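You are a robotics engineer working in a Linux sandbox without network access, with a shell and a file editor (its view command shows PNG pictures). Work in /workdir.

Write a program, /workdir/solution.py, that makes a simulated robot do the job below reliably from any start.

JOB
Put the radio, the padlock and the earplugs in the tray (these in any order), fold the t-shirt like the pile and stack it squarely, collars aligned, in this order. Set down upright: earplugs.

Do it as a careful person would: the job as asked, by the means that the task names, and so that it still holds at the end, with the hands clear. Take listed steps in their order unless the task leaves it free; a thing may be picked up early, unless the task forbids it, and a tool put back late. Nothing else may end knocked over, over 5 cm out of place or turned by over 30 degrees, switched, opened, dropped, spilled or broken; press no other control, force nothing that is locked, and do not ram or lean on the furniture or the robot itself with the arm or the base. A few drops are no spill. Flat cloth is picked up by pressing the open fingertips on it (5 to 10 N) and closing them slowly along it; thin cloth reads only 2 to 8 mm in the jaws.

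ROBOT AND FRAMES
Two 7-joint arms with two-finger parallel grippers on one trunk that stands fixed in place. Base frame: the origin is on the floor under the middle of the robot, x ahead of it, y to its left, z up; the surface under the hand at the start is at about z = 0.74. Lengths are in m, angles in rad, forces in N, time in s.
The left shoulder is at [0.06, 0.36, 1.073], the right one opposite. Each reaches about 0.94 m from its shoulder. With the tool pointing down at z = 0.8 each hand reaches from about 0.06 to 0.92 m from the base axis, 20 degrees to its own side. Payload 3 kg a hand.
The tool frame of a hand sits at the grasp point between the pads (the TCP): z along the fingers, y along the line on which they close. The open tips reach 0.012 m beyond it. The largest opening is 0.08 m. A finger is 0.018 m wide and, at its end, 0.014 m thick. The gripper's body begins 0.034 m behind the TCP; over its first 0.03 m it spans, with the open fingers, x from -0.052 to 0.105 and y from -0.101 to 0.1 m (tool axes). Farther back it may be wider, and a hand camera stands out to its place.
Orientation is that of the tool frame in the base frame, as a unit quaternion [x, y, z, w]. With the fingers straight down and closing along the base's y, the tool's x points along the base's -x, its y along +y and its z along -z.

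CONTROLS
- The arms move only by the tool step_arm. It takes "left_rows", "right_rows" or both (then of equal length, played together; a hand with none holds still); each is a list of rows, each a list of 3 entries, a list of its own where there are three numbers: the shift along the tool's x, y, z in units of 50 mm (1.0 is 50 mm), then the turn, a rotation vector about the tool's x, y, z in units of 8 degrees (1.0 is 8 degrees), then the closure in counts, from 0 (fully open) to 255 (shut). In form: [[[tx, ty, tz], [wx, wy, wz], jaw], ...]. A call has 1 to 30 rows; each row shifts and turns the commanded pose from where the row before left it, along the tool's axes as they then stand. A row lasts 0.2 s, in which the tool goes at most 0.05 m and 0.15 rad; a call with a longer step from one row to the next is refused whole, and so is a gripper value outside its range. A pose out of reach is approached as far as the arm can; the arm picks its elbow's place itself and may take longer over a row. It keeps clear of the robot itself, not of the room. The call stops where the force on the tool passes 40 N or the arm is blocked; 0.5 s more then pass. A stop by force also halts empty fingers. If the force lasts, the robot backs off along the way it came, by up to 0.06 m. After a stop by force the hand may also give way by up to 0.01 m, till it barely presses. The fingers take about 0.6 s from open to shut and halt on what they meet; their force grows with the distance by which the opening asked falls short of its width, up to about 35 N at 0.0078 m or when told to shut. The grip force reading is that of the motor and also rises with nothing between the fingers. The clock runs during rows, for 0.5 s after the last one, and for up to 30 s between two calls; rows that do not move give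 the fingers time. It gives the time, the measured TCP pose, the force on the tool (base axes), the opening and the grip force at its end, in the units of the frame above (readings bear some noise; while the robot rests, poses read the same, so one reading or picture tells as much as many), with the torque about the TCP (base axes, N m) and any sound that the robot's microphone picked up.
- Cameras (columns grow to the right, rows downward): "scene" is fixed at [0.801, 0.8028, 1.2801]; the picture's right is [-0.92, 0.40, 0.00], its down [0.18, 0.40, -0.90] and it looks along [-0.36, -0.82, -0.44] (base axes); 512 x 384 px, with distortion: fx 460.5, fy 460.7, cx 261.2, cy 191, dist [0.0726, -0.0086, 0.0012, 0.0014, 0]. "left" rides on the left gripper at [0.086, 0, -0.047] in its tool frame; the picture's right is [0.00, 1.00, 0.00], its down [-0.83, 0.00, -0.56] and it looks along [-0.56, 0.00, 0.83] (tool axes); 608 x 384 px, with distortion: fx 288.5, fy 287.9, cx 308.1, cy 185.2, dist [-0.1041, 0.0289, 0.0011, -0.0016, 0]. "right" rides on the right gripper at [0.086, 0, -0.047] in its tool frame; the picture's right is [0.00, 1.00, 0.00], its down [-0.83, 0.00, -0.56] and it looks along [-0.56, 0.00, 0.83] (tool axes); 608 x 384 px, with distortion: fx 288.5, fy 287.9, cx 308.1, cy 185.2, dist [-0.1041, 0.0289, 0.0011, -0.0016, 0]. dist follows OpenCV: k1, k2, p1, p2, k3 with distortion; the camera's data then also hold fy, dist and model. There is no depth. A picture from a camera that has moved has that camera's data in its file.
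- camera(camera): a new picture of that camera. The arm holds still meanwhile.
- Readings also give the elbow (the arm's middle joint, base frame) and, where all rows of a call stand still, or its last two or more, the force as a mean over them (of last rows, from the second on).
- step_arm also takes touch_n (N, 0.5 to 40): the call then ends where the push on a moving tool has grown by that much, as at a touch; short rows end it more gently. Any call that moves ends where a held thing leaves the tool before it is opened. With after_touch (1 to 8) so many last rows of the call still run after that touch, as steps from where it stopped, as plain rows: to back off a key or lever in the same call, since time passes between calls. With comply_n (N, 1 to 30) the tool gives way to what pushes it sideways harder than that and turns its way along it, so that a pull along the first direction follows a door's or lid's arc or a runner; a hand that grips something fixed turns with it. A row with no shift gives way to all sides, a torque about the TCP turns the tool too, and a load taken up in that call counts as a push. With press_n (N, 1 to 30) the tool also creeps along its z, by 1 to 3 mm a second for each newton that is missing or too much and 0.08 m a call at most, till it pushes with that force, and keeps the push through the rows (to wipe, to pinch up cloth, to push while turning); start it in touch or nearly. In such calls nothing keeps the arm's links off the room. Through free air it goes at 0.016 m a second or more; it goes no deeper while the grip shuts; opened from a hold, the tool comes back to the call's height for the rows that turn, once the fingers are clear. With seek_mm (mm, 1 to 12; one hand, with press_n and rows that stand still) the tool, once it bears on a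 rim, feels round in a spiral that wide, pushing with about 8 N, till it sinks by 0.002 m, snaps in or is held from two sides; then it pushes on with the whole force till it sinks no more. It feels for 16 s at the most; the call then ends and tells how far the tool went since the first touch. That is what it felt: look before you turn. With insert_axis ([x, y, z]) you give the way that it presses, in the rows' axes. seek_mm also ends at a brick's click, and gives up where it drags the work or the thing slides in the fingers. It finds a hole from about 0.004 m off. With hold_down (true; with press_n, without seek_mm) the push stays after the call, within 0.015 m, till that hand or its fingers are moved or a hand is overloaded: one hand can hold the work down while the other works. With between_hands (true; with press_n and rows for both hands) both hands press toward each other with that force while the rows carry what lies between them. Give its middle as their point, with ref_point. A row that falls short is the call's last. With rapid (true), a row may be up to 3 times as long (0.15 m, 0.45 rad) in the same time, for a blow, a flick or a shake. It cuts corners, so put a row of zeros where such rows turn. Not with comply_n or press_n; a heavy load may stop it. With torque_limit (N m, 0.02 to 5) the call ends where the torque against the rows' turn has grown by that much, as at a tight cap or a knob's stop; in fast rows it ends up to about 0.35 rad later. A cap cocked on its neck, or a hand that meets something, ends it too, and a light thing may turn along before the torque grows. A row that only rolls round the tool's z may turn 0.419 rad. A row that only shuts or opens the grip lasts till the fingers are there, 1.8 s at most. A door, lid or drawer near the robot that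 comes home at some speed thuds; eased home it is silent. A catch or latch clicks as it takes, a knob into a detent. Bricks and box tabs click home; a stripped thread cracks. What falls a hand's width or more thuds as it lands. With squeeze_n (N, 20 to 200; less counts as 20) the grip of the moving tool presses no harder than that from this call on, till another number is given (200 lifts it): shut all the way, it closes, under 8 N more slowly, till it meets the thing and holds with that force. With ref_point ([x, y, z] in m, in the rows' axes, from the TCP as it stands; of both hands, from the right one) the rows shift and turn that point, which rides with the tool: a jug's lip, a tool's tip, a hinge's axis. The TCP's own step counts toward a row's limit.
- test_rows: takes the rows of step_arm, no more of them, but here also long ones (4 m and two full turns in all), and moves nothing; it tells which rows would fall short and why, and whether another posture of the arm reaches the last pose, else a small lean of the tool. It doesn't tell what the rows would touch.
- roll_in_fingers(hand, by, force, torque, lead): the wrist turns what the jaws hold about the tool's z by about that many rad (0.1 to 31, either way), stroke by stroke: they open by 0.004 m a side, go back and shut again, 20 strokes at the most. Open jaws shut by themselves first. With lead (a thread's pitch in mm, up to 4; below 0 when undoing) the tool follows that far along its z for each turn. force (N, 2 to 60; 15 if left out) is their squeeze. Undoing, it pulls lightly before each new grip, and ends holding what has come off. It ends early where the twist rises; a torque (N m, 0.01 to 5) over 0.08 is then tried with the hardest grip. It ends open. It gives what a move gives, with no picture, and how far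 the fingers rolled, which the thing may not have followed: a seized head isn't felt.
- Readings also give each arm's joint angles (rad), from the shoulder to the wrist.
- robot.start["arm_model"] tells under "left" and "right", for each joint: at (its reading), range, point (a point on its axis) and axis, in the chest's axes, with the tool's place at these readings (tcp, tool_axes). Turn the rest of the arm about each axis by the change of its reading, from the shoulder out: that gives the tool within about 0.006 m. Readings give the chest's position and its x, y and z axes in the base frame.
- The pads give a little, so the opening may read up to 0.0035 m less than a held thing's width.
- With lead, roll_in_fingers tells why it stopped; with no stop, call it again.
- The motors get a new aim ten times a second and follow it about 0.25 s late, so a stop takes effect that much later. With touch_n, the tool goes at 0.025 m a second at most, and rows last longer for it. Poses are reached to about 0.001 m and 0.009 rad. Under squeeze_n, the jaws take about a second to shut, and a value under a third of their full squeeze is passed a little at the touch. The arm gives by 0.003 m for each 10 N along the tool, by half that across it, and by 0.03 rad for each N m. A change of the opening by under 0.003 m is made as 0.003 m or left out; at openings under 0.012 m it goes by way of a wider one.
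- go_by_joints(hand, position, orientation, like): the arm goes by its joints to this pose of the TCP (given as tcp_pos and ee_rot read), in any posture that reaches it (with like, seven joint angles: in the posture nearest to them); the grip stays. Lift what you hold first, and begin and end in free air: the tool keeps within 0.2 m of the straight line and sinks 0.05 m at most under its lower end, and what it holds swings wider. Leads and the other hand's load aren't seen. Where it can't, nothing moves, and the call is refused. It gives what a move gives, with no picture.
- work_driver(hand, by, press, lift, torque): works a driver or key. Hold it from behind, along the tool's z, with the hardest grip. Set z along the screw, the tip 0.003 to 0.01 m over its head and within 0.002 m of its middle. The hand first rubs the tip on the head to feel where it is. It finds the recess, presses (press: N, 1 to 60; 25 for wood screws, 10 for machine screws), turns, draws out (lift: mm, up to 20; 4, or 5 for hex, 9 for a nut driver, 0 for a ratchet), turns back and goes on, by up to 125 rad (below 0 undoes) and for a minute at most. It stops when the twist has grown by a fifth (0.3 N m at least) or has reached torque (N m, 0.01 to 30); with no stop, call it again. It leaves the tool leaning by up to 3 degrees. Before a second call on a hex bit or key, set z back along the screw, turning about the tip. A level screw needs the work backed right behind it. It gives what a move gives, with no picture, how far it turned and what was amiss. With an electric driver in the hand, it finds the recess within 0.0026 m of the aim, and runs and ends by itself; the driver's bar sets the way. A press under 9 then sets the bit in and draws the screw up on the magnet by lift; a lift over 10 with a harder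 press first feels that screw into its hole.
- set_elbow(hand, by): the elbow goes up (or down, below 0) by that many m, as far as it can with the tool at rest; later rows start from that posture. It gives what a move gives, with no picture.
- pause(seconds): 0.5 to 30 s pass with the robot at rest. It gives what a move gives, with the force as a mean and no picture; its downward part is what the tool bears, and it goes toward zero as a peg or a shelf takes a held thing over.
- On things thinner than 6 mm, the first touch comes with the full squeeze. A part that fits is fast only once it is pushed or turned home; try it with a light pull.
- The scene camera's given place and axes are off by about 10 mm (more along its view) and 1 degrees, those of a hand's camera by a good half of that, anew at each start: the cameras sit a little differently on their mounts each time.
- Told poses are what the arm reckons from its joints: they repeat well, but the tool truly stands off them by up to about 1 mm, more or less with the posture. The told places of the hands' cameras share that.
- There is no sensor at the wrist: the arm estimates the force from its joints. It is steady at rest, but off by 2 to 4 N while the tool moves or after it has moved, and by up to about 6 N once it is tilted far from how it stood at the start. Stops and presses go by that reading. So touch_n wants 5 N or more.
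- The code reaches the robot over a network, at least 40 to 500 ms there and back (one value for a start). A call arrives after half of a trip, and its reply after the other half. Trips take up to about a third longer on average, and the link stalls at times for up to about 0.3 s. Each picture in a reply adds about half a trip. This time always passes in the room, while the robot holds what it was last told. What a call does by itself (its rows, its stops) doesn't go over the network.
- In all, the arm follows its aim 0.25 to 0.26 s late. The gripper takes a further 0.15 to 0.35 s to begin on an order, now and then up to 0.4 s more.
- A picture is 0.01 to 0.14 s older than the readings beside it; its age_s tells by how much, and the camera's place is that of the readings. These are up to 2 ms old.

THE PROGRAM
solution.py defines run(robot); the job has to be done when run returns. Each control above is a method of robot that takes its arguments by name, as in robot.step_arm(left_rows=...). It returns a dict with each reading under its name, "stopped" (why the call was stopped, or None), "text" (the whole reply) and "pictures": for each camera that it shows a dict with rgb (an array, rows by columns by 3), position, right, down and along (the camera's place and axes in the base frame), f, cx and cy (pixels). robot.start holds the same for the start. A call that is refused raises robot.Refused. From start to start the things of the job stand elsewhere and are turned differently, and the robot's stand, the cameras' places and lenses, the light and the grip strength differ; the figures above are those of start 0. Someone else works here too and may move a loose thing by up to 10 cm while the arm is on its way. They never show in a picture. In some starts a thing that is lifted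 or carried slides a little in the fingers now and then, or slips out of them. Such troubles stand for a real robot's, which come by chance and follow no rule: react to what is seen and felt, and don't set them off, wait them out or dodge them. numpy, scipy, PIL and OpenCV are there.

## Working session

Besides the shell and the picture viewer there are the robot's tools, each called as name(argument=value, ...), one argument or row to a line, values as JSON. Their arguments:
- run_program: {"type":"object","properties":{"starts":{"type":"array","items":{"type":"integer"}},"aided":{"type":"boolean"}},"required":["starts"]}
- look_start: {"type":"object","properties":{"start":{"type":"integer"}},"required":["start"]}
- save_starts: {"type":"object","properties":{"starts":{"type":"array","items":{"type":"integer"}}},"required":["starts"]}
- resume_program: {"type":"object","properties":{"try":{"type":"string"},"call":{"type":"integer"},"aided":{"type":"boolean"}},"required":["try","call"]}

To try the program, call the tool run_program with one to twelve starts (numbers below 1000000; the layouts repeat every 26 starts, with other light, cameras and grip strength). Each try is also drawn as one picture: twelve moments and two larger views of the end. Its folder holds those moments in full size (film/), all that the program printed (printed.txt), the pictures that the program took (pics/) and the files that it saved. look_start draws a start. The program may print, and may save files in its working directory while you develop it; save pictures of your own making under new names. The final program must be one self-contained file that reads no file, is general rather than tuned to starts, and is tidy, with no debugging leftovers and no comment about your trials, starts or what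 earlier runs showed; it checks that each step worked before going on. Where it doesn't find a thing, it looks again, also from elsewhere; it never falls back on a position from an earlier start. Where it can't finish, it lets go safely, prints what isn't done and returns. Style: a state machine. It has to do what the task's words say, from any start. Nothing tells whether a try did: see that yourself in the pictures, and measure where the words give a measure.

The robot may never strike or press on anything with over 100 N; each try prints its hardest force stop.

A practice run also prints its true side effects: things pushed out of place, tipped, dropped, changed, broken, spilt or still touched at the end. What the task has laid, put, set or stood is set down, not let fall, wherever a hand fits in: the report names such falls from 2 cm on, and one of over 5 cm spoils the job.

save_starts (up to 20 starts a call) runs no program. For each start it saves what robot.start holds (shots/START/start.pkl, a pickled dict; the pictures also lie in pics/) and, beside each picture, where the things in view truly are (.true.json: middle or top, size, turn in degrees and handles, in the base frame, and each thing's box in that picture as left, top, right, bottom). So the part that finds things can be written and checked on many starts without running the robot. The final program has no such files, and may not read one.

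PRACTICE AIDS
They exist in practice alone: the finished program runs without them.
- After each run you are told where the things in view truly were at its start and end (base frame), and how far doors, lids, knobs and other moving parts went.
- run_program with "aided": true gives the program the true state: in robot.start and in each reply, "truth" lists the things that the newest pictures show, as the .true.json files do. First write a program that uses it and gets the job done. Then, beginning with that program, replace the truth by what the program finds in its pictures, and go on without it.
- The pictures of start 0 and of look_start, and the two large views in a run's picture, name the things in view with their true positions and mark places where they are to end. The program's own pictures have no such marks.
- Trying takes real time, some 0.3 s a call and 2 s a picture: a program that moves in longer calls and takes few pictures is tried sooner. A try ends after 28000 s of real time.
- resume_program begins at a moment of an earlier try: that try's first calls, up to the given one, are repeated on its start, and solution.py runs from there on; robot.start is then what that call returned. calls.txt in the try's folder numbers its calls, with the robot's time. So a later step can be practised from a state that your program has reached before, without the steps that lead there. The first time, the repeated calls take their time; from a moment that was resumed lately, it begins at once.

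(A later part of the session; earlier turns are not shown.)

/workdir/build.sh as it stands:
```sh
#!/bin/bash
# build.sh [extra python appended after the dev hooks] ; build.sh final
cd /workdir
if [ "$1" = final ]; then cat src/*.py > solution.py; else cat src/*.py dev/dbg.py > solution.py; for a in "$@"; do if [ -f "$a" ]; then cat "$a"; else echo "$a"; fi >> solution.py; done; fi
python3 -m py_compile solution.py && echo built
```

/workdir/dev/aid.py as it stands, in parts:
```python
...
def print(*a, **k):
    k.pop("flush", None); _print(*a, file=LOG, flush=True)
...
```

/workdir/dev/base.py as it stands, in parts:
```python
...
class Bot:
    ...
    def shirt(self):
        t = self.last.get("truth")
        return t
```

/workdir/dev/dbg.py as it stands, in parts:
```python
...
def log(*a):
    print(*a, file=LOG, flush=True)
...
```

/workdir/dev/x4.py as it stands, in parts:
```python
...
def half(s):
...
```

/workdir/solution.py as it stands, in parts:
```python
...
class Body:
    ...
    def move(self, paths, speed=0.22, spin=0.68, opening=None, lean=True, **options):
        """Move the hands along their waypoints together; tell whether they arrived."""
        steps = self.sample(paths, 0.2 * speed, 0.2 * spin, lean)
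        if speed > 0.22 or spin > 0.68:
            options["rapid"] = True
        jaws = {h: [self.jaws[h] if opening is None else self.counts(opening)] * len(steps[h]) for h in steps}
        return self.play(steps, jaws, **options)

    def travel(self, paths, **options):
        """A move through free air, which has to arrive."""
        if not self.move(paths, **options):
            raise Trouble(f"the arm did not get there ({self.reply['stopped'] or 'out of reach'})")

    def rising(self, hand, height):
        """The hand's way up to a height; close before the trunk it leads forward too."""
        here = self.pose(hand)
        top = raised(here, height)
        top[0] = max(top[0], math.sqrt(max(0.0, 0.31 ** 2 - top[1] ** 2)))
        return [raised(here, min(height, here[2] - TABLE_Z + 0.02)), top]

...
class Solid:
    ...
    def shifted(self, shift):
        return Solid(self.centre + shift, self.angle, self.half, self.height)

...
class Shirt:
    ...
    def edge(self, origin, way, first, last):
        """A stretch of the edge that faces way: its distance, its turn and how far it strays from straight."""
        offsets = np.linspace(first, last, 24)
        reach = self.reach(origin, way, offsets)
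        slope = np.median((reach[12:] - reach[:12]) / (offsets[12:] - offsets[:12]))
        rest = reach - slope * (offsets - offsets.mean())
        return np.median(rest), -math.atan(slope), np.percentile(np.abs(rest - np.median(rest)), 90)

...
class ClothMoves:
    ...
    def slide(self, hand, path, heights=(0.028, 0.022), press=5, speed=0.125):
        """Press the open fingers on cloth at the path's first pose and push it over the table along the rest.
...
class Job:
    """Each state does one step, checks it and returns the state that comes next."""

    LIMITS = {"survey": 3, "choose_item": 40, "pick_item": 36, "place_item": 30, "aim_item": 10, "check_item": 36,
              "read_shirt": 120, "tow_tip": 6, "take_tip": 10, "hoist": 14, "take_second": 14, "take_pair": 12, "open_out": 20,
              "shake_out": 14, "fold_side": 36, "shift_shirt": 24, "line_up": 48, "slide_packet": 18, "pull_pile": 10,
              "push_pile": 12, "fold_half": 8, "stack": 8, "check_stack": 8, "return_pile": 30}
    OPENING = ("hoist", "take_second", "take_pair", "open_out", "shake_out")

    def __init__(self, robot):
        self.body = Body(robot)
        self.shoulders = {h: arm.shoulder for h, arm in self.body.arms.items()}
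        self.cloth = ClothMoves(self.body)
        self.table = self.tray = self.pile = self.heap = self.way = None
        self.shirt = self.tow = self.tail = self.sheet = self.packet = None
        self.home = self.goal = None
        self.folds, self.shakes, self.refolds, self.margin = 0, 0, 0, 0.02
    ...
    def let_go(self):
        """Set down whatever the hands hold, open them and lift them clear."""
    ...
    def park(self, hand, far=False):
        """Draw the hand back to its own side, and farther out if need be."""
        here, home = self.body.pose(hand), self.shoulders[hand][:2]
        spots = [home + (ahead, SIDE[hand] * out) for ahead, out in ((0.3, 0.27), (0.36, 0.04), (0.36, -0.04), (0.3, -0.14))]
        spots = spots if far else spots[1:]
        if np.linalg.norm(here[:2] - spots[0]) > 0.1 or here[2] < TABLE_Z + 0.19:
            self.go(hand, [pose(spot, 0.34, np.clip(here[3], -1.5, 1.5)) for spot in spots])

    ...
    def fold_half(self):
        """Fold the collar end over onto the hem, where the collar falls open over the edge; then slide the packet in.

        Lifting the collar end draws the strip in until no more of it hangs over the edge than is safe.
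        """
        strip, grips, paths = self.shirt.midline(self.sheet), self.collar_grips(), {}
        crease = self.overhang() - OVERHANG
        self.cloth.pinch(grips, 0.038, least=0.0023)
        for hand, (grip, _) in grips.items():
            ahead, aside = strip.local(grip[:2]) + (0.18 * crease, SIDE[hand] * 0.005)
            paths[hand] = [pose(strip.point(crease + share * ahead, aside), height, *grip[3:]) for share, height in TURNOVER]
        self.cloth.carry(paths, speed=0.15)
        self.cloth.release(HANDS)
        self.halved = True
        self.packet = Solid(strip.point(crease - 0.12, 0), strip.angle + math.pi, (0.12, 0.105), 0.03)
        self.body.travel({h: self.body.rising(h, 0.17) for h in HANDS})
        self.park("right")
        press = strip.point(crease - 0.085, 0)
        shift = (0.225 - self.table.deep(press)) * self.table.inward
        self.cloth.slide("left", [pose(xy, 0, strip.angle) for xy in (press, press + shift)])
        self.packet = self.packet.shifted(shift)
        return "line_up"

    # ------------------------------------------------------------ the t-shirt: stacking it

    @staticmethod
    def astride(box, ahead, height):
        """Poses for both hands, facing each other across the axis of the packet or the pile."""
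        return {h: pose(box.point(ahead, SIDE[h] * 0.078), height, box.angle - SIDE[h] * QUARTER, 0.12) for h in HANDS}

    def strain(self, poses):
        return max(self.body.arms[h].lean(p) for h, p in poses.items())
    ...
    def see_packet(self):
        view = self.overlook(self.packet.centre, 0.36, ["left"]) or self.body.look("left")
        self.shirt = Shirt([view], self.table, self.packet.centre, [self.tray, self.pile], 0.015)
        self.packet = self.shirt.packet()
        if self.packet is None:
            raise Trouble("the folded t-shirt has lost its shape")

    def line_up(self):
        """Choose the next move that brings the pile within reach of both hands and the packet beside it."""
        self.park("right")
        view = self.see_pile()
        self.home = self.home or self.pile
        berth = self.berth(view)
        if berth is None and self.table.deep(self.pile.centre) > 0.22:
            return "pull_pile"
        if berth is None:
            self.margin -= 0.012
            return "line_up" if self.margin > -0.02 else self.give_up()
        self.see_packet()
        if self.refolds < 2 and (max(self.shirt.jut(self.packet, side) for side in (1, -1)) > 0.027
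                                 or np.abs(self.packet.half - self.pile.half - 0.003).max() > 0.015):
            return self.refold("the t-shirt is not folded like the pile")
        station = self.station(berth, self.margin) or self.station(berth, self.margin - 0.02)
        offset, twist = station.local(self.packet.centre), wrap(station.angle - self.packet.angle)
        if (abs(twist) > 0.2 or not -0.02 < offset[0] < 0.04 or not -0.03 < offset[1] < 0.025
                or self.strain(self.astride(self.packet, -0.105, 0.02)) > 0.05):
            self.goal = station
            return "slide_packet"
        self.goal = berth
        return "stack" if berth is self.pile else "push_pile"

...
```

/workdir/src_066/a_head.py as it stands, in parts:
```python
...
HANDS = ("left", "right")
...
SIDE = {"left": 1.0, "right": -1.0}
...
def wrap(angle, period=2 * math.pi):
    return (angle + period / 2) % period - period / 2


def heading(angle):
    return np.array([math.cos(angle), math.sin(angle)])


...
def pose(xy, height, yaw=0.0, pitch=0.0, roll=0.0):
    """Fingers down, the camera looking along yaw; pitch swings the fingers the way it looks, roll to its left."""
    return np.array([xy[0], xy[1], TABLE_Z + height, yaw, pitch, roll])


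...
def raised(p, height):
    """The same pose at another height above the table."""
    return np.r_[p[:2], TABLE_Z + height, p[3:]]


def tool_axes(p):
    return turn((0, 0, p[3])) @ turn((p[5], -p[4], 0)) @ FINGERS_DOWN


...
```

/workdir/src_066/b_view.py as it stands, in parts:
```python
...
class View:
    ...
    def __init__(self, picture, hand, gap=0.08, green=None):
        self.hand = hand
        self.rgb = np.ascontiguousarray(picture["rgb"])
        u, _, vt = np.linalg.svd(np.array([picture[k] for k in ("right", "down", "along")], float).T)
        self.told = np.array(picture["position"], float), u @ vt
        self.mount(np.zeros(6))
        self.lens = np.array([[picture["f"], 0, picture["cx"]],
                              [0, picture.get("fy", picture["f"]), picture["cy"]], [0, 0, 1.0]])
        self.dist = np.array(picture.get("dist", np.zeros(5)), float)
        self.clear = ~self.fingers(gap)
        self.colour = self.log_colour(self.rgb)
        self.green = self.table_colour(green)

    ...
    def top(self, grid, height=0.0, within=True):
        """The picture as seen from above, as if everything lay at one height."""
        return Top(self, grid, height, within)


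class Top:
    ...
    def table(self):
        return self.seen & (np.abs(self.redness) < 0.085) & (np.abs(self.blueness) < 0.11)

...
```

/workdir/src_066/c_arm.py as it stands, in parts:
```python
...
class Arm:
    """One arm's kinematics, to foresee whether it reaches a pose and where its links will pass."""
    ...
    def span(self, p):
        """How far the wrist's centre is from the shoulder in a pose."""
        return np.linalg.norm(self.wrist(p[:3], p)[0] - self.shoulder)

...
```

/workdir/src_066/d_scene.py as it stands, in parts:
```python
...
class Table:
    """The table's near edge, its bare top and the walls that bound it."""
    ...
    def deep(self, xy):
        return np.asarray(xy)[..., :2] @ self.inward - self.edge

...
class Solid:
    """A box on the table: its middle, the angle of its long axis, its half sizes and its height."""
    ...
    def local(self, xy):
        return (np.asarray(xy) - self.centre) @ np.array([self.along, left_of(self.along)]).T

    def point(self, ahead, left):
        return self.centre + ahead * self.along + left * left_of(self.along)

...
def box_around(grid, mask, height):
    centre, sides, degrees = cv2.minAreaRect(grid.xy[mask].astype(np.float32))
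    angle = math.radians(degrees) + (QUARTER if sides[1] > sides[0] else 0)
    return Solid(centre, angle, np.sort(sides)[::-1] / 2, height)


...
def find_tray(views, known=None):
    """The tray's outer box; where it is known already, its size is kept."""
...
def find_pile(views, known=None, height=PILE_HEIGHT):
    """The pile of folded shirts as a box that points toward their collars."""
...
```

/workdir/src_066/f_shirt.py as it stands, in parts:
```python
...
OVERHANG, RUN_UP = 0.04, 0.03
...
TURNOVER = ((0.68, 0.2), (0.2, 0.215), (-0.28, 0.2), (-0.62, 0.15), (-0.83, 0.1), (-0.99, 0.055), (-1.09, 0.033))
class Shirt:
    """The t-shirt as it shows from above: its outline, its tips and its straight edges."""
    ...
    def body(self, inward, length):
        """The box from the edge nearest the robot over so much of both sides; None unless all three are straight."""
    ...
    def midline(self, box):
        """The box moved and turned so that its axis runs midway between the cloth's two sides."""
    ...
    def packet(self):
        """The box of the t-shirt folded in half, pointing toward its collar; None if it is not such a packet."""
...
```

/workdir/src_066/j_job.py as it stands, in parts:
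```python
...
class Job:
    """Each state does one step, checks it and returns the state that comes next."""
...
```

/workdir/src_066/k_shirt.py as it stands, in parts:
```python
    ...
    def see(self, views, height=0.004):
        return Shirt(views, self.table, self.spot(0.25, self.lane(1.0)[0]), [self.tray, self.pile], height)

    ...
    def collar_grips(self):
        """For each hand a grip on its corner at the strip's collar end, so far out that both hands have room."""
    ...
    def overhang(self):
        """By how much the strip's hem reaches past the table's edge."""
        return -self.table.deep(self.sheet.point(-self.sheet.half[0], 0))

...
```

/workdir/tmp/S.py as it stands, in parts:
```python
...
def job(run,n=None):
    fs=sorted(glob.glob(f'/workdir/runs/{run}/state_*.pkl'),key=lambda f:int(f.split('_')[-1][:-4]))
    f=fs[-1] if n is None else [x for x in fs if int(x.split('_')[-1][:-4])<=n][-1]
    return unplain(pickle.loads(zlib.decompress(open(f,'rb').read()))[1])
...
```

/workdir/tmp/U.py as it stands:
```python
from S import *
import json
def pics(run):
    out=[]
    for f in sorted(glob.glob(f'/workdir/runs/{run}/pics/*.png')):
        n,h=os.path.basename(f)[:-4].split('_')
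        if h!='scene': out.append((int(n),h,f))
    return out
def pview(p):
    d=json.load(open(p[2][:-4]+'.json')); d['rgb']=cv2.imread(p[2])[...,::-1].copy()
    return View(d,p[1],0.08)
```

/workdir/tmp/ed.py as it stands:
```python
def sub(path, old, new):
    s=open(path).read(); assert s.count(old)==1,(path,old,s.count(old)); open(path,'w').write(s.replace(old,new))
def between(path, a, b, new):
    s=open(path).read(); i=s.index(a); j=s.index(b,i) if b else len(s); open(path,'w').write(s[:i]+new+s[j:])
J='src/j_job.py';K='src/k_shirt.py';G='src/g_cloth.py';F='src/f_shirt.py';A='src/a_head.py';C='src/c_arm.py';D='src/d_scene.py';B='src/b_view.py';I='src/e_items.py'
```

View /workdir/tmp/a.png

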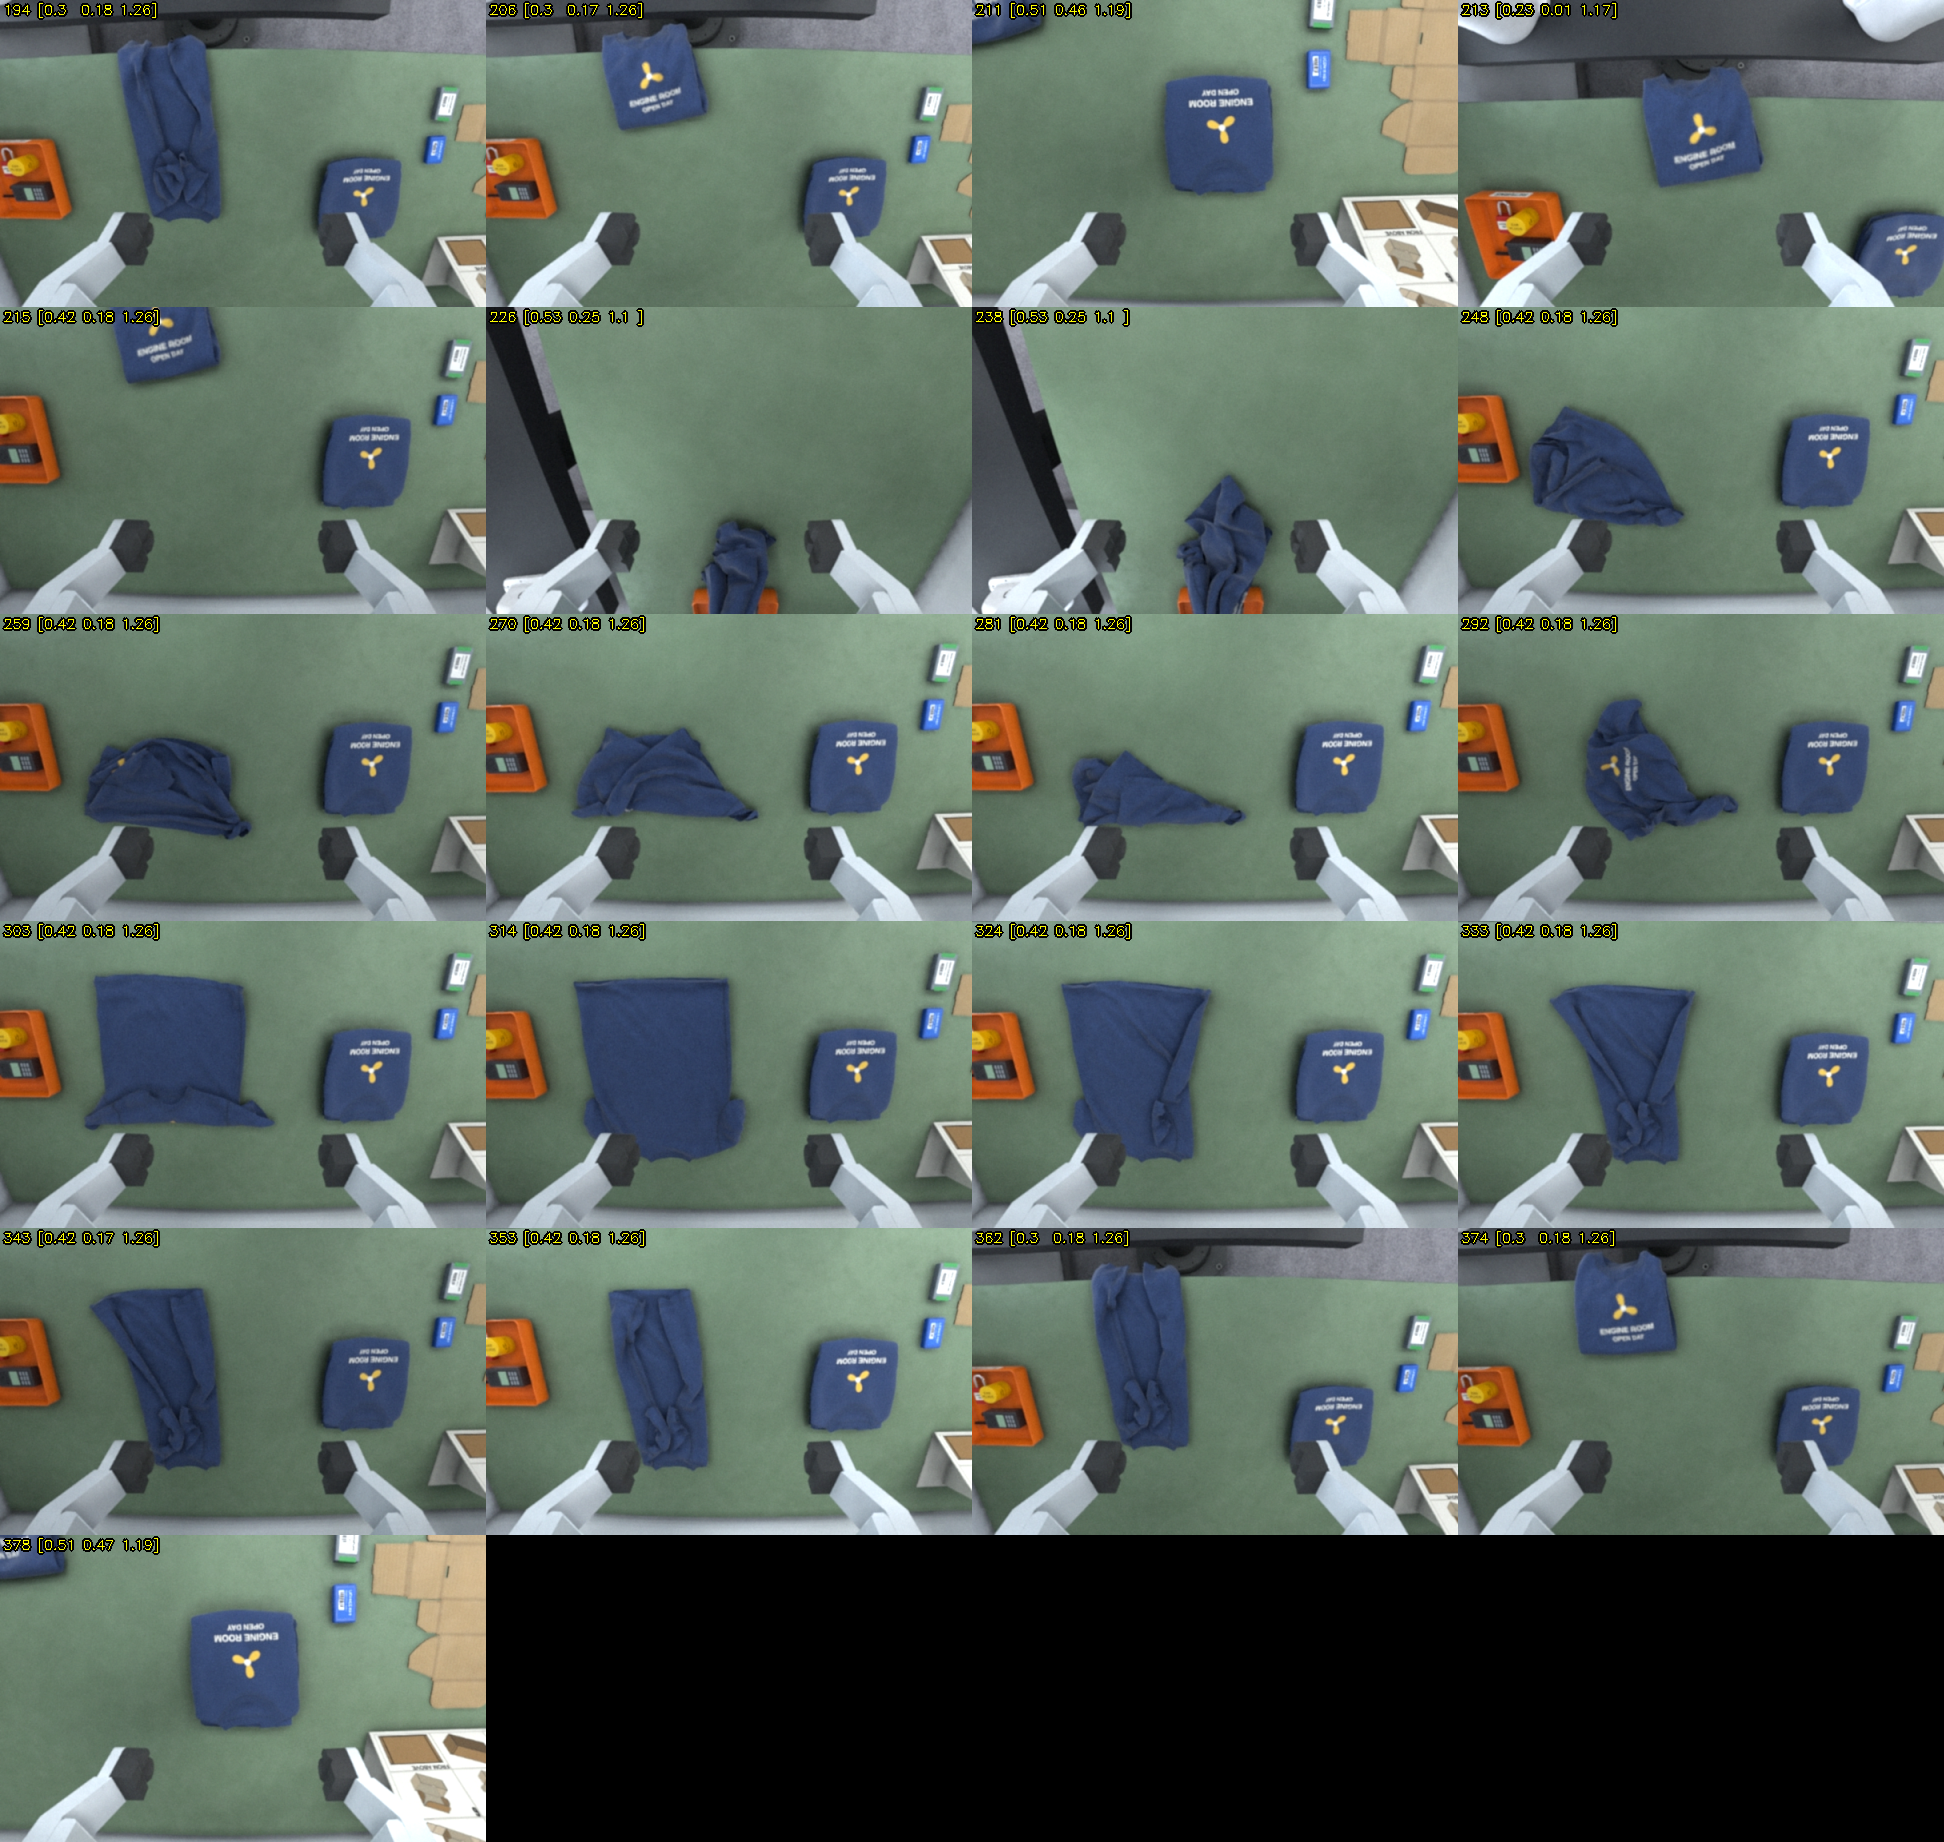

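```bash
cd /workdir; export PYTHONPATH=$PYTHONPATH:tmp; grep -l "TROUBLE fold_half" runs/*/log.txt; for f in $(grep -l "TROUBLE fold_half the arm" runs/05*/log.txt runs/06*/log.txt); do echo $f; grep -B4 -A3 "TROUBLE fold_half the arm" $f | cut -c1-220; done; python3 - <<'E'
from U import *
class R: 
    start=pickle.load(open('shots/12/start.pkl','rb'))
for run,looks in (('066_start398202',(194,362)),('066_start414244',None)):
    P=pics(run); vs=[pview(p) for p in P[2:9]]
    j=Job(R); j.table=Table(vs,j.shoulders.values()); j.tray,j.pile=find_tray(vs),find_pile(vs); print(run,'edge',j.table.edge,j.table.yaw)
    if looks is None:
        c=[n for n,h,f in P if h=='left' and abs(json.load(open(f[:-4]+'.json'))['position'][0]-0.3)<0.03 and n>150]; looks=c[:1]; print(c)
    for n in looks:
        i=[p[0] for p in P].index(n)
        j.shirt=j.see([pview(P[i]),pview(P[i+1])],0.012)
        b=box_around(j.shirt.grid,j.shirt.mask,0); ang=wrap(b.angle,np.pi); b.angle=ang
        neck=j.shirt.neck(b); neck=b.point(b.half[0],0) if neck is None else neck
        j.sheet=Solid(neck-0.24*heading(ang),ang,(0.24,0.176),0)
        strip,grips=j.shirt.midline(j.sheet),j.collar_grips(); crease=j.overhang()-OVERHANG
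        print(n,strip.centre,strip.angle,j.overhang())
        ends={}
        for hand,(grip,_) in grips.items():
            ahead,aside=strip.local(grip[:2])+(0.18*crease,SIDE[hand]*0.005)
            path=[pose(strip.point(crease+s*ahead,aside),h,*grip[3:]) for s,h in TURNOVER]
            e=path[-1]+(0,0,.004,0,0,0); top=raised(e,0.17); top[0]=max(top[0],math.sqrt(0.31**2-top[1]**2)); a=j.body.arms[hand]
            print('  ',hand,e,top,'spans',np.round([a.span(p) for p in path],3),np.round([a.span(p) for p in np.linspace(raised(e,0.057),top,5)],3))
            ends[hand]=(e,top)
        for k in (0,1):
            B=[np.c_[ends[h][k][:3]+Arm.HAND_BALLS[:,:3]@tool_axes(ends[h][k]).T,Arm.HAND_BALLS[:,3]] for h in HANDS]
            print('   gap',(np.linalg.norm(B[0][:,None,:3]-B[1][None,:,:3],axis=-1)-B[0][:,None,3]-B[1][None,:,3]).min().round(3),'radius',[(np.linalg.norm(b[:,:2],axis=1)-b[:,3]).min().round(3) for b in B])
    if run.endswith('202'):
        for n in (206,213,374,380):
            i=[p[0] for p in P].index(n); V=[pview(P[i])]+([pview(P[i+1])] if P[i+1][1]=='right' else [])
            s=Shirt(V,j.table,np.array([0.38,0.02]),[j.tray,j.pile],0.015); pk=s.packet()
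            print(n,'deep',j.table.deep(s.outline).min(),pk and (pk.centre,pk.half*2,pk.angle))
E
```

```text
runs/016_start5/log.txt
runs/018_start1/log.txt
runs/056_start92/log.txt
runs/057_start147/log.txt
runs/057_start147/log.txt
  #167 [332.2|2033] step n=11 {'press_n': 8} r:[ 0.622 -0.061  0.757] g3.7 F[ 1. -2.  8.] 
  #168 [338.9|2191] step n=24  l:[0.212 0.071 0.768] g3.4 F[ 1. -1. -0.] r:[ 0.227 -0.077  0.771] g3.4 F[-1.  0.  0.] 
  #169 [341.2|2240] step n=3  l:[0.212 0.072 0.772] g30.4 F[1. 2. 0.] r:[ 0.227 -0.078  0.775] g30.4 F[-0. -0. -0.] 
  #170 [344.0|2285] step n=4  l:[0.212 0.072 0.812] g30.4 F[ 2.  2. -0.] r:[ 0.227 -0.075  0.815] g30.4 F[-1. -1.  0.] stopped in row 3 (left hand): the arm was blocked (arm near the robot'
TROUBLE fold_half the arm did not get there (stopped in row 3 (left hand): the arm was blocked (arm near the robot's body); the commanded pose is now the measured one) line 1908
  #171 [345.0|2297] step n=4  l:[0.212 0.071 0.822] g30.4 F[ 1.  1. -2.] 
  #172 [346.7|2306] step n=4  r:[ 0.227 -0.077  0.89 ] g30.4 F[-0. -2. -1.] 
STATE read_shirt after #172 cpu 22.2
066_start398202 edge 0.2318566023052917 -0.00872664625997135
194 [0.417 0.008] 0.06446699000961607 0.054246222915047576
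   left [ 0.201  0.065  0.777 -0.906  0.2    0.   ] [ 0.303  0.065  0.91  -0.906  0.2    0.   ] spans [0.455 0.374 0.298 0.247 0.229 0.228 0.231] [0.22  0.221 0.228 0.24  0.256]
   right [ 0.225 -0.083  0.777  1.035  0.2    0.   ] [ 0.299 -0.083  0.91   1.035  0.2    0.   ] spans [0.47  0.39  0.31  0.255 0.231 0.226 0.226] [0.215 0.214 0.218 0.227 0.24 ]
   gap 0.01 radius [np.float64(0.104), np.float64(0.134)]
   gap 0.008 radius [np.float64(0.204), np.float64(0.203)]
362 [0.417 0.005] 0.019810927656135357 0.05494654091127016
   left [ 0.203  0.073  0.777 -0.951  0.2    0.   ] [ 0.301  0.073  0.91  -0.951  0.2    0.   ] spans [0.464 0.381 0.3   0.247 0.226 0.224 0.225] [0.214 0.215 0.221 0.233 0.249]
   right [ 0.227 -0.071  0.777  0.991  0.2    0.   ] [ 0.302 -0.071  0.91   0.991  0.2    0.   ] spans [0.463 0.387 0.312 0.26  0.239 0.236 0.236] [0.225 0.225 0.229 0.238 0.251]
   gap 0.007 radius [np.float64(0.108), np.float64(0.13)]
   gap 0.001 radius [np.float64(0.203), np.float64(0.203)]
206 deep -0.0036383939237028817 (array([0.301, 0.008]), array([0.183, 0.203]), np.float64(-2.9725890604214538))
213 deep -0.0036383939237028817 (array([0.301, 0.004]), array([0.197, 0.201]), np.float64(-2.971060428258313))
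374 deep -0.0036383939237028817 (array([ 0.301, -0.   ]), array([0.19 , 0.211]), np.float64(-3.101470746043006))
380 deep -0.0036383939237028817 (array([ 0.3  , -0.005]), array([0.207, 0.211]), np.float64(-3.097225846582944))
066_start414244 edge 0.22913227097980304 -0.004363323129985797
[180]
180 [0.437 0.014] 0.051273471350731965 0.03168822414774278
   left [ 0.216  0.074  0.777 -0.92   0.2    0.   ] [ 0.301  0.074  0.91  -0.92   0.2    0.   ] spans [0.443 0.368 0.295 0.247 0.228 0.227 0.229] [0.218 0.218 0.223 0.233 0.248]
   right [ 0.222 -0.076  0.777  1.022  0.2    0.   ] [ 0.301 -0.076  0.91   1.022  0.2    0.   ] spans [0.467 0.389 0.311 0.257 0.234 0.23  0.23 ] [0.219 0.219 0.223 0.233 0.246]
   gap 0.008 radius [np.float64(0.121), np.float64(0.129)]
   gap 0.009 radius [np.float64(0.204), np.float64(0.203)]
```

```bash
cd /workdir; export PYTHONPATH=$PYTHONPATH:tmp; python3 - <<'E'
from ed import *
sub(K,'''"""Fold the collar end over onto the hem, where the collar falls open over the edge; then slide the packet in.''','''"""Fold the collar end over onto the hem, where the collar falls open over the edge.''')
between(K,'''        self.body.travel({h: self.body.rising(h, 0.17) for h in HANDS})
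''','''    # ------------------------------------------------------------ the t-shirt: stacking it''','''        self.body.move({h: self.body.rising(h, 0.17) for h in HANDS})
        self.let_go()
        return "draw_in"

    def draw_in(self):
        """Slide the packet in from the table's edge, over which its collar end hangs."""
        table, packet = self.table, self.packet
        press, yaw = packet.point(0.085 - packet.half[0], 0), table.yaw + wrap(packet.angle - table.yaw, math.pi)
        shift = (0.225 - table.deep(press)) * table.inward
        self.park("right")
        self.cloth.slide("left", [pose(xy, 0, yaw) for xy in (press, press + shift)])
        self.packet = packet.shifted(shift)
        return "line_up"

''')
sub(K,'''        self.see_packet()
        if self.refolds''','''        self.see_packet()
        if self.table.deep(self.shirt.outline).min() < 0.005:
            return "draw_in"
        if self.refolds''')
between(J,'    LIMITS = {','    OPENING = ','''    LIMITS = {"survey": 3, "choose_item": 40, "pick_item": 36, "place_item": 30, "aim_item": 10, "check_item": 36,
              "read_shirt": 140, "tow_tip": 6, "take_tip": 12, "hoist": 18, "take_second": 18, "take_pair": 22,
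              "open_out": 34, "shake_out": 14, "fold_side": 36, "shift_shirt": 24, "fold_half": 8, "draw_in": 12,
              "line_up": 48, "slide_packet": 18, "pull_pile": 10, "push_pile": 12, "stack": 8, "check_stack": 8,
              "return_pile": 30}
''')
E
./build.sh final; diff <(cat src_066/*.py) solution.py; python3 - <<'E'
from U import *
class R: 
    start=pickle.load(open('shots/12/start.pkl','rb'))
run='066_start398202'
P=pics(run); vs=[pview(p) for p in P[2:9]]
j=Job(R); j.table=Table(vs,j.shoulders.values()); j.tray,j.pile=find_tray(vs),find_pile(vs)
j.park=lambda h:None; j.cloth.slide=lambda h,p:print('slide',h,p)
for n in (213,380):
    i=[p[0] for p in P].index(n); j.shirt=Shirt([pview(P[i])],j.table,np.array([0.38,0.02]),[j.tray,j.pile],0.015); j.packet=j.shirt.packet()
    print(j.table.deep(j.shirt.outline).min(), j.draw_in(), j.packet.centre)
strip=Solid((0.417,0.008),0.064,(0.24,0.176),0); crease=0.014
j.packet=Solid(strip.point(crease-0.12,0),strip.angle+math.pi,(0.12,0.105),0.03); j.draw_in(); print('old',strip.point(crease-0.085,0),strip.angle)
# how near the edge do packets lie after a normal slide-in?
for d in sorted(glob.glob('runs/06[4]_*')+glob.glob('runs/057_*')):
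    L=[l.split() for l in open(d+'/log.txt') if l.startswith('STATE')]
    k=[i for i,l in enumerate(L[:-1]) if l[1]=='line_up' and L[i+1][1] in('slide_packet','push_pile','stack')]
    out=[]
    for i in k[:3]:
        try: x=job(d[5:],int(L[i+1][3][1:])); out.append(round(float(x.table.deep(x.shirt.outline).min()),3))
        except Exception as e: pass
    print(d[5:],out,end='; ')
import random
r=random.SystemRandom(); x=[r.randrange(1000,1000000) for _ in range(10)]; print('\n',x,[v%26 for v in x], r.randrange(100,38000)*26+12)
E
```

```text
built
1316,1318c1316,1319
<               "read_shirt": 120, "tow_tip": 6, "take_tip": 10, "hoist": 14, "take_second": 14, "take_pair": 12, "open_out": 20,
<               "shake_out": 14, "fold_side": 36, "shift_shirt": 24, "line_up": 48, "slide_packet": 18, "pull_pile": 10,
<               "push_pile": 12, "fold_half": 8, "stack": 8, "check_stack": 8, "return_pile": 30}
---
>               "read_shirt": 140, "tow_tip": 6, "take_tip": 12, "hoist": 18, "take_second": 18, "take_pair": 22,
>               "open_out": 34, "shake_out": 14, "fold_side": 36, "shift_shirt": 24, "fold_half": 8, "draw_in": 12,
>               "line_up": 48, "slide_packet": 18, "pull_pile": 10, "push_pile": 12, "stack": 8, "check_stack": 8,
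>               "return_pile": 30}
1918c1919
<         """Fold the collar end over onto the hem, where the collar falls open over the edge; then slide the packet in.
---
>         """Fold the collar end over onto the hem, where the collar falls open over the edge.
1932c1933,1941
<         self.body.travel({h: self.body.rising(h, 0.17) for h in HANDS})
---
>         self.body.move({h: self.body.rising(h, 0.17) for h in HANDS})
>         self.let_go()
>         return "draw_in"
> 
>     def draw_in(self):
>         """Slide the packet in from the table's edge, over which its collar end hangs."""
>         table, packet = self.table, self.packet
>         press, yaw = packet.point(0.085 - packet.half[0], 0), table.yaw + wrap(packet.angle - table.yaw, math.pi)
>         shift = (0.225 - table.deep(press)) * table.inward
1934,1937c1943,1944
<         press = strip.point(crease - 0.085, 0)
<         shift = (0.225 - self.table.deep(press)) * self.table.inward
<         self.cloth.slide("left", [pose(xy, 0, strip.angle) for xy in (press, press + shift)])
<         self.packet = self.packet.shifted(shift)
---
>         self.cloth.slide("left", [pose(xy, 0, yaw) for xy in (press, press + shift)])
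>         self.packet = packet.shifted(shift)
2003a2011,2012
>         if self.table.deep(self.shirt.outline).min() < 0.005:
>             return "draw_in"
slide left [array([0.314, 0.006, 0.74 , 0.171, 0.   , 0.   ]), array([0.457, 0.005, 0.74 , 0.171, 0.   , 0.   ])]
-0.0036383939237028817 line_up [0.444 0.002]
slide left [array([ 0.319, -0.004,  0.74 ,  0.044,  0.   ,  0.   ]), array([ 0.457, -0.006,  0.74 ,  0.044,  0.   ,  0.   ])]
-0.0036383939237028817 line_up [ 0.438 -0.006]
slide left [array([0.346, 0.003, 0.74 , 0.064, 0.   , 0.   ]), array([0.457, 0.002, 0.74 , 0.064, 0.   , 0.   ])]
old [0.346 0.003] 0.064
057_start104 [0.022, 0.197, 0.194]; 057_start105 [0.016, 0.274, 0.275]; 057_start108 [0.0, 0.167, 0.168]; 057_start109 [0.024, 0.162, 0.161]; 057_start111 [0.024, 0.16, 0.163]; 057_start112 [0.006, 0.221, 0.221]; 057_start113 [0.006, 0.287, 0.287]; 057_start115 [0.022, 0.191, 0.192]; 057_start118 [0.018, 0.252, 0.252]; 057_start127 [0.01, 0.169, 0.169]; 057_start129 [0.022, 0.294]; 057_start147 []; 064_start110 []; 064_start114 [0.018, 0.198, 0.201]; 064_start116 [0.018, 0.299, 0.3]; 064_start117 []; 064_start120 [0.022, 0.206, 0.204]; 064_start122 [0.006, 0.208, 0.208]; 064_start123 [0.006, 0.166, 0.166]; 064_start124 [0.036, 0.251, 0.251]; 064_start126 [0.012, 0.224, 0.225]; 064_start128 [0.03, 0.259]; 064_start135 [0.042, 0.178, 0.179]; 064_start173 [0.016, 0.275, 0.278]; 
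 [275347, 626141, 360773, 687254, 448665, 694573, 860846, 639822, 961760, 294869] [7, 9, 23, 22, 9, 9, 12, 14, 20, 3] 698476
```

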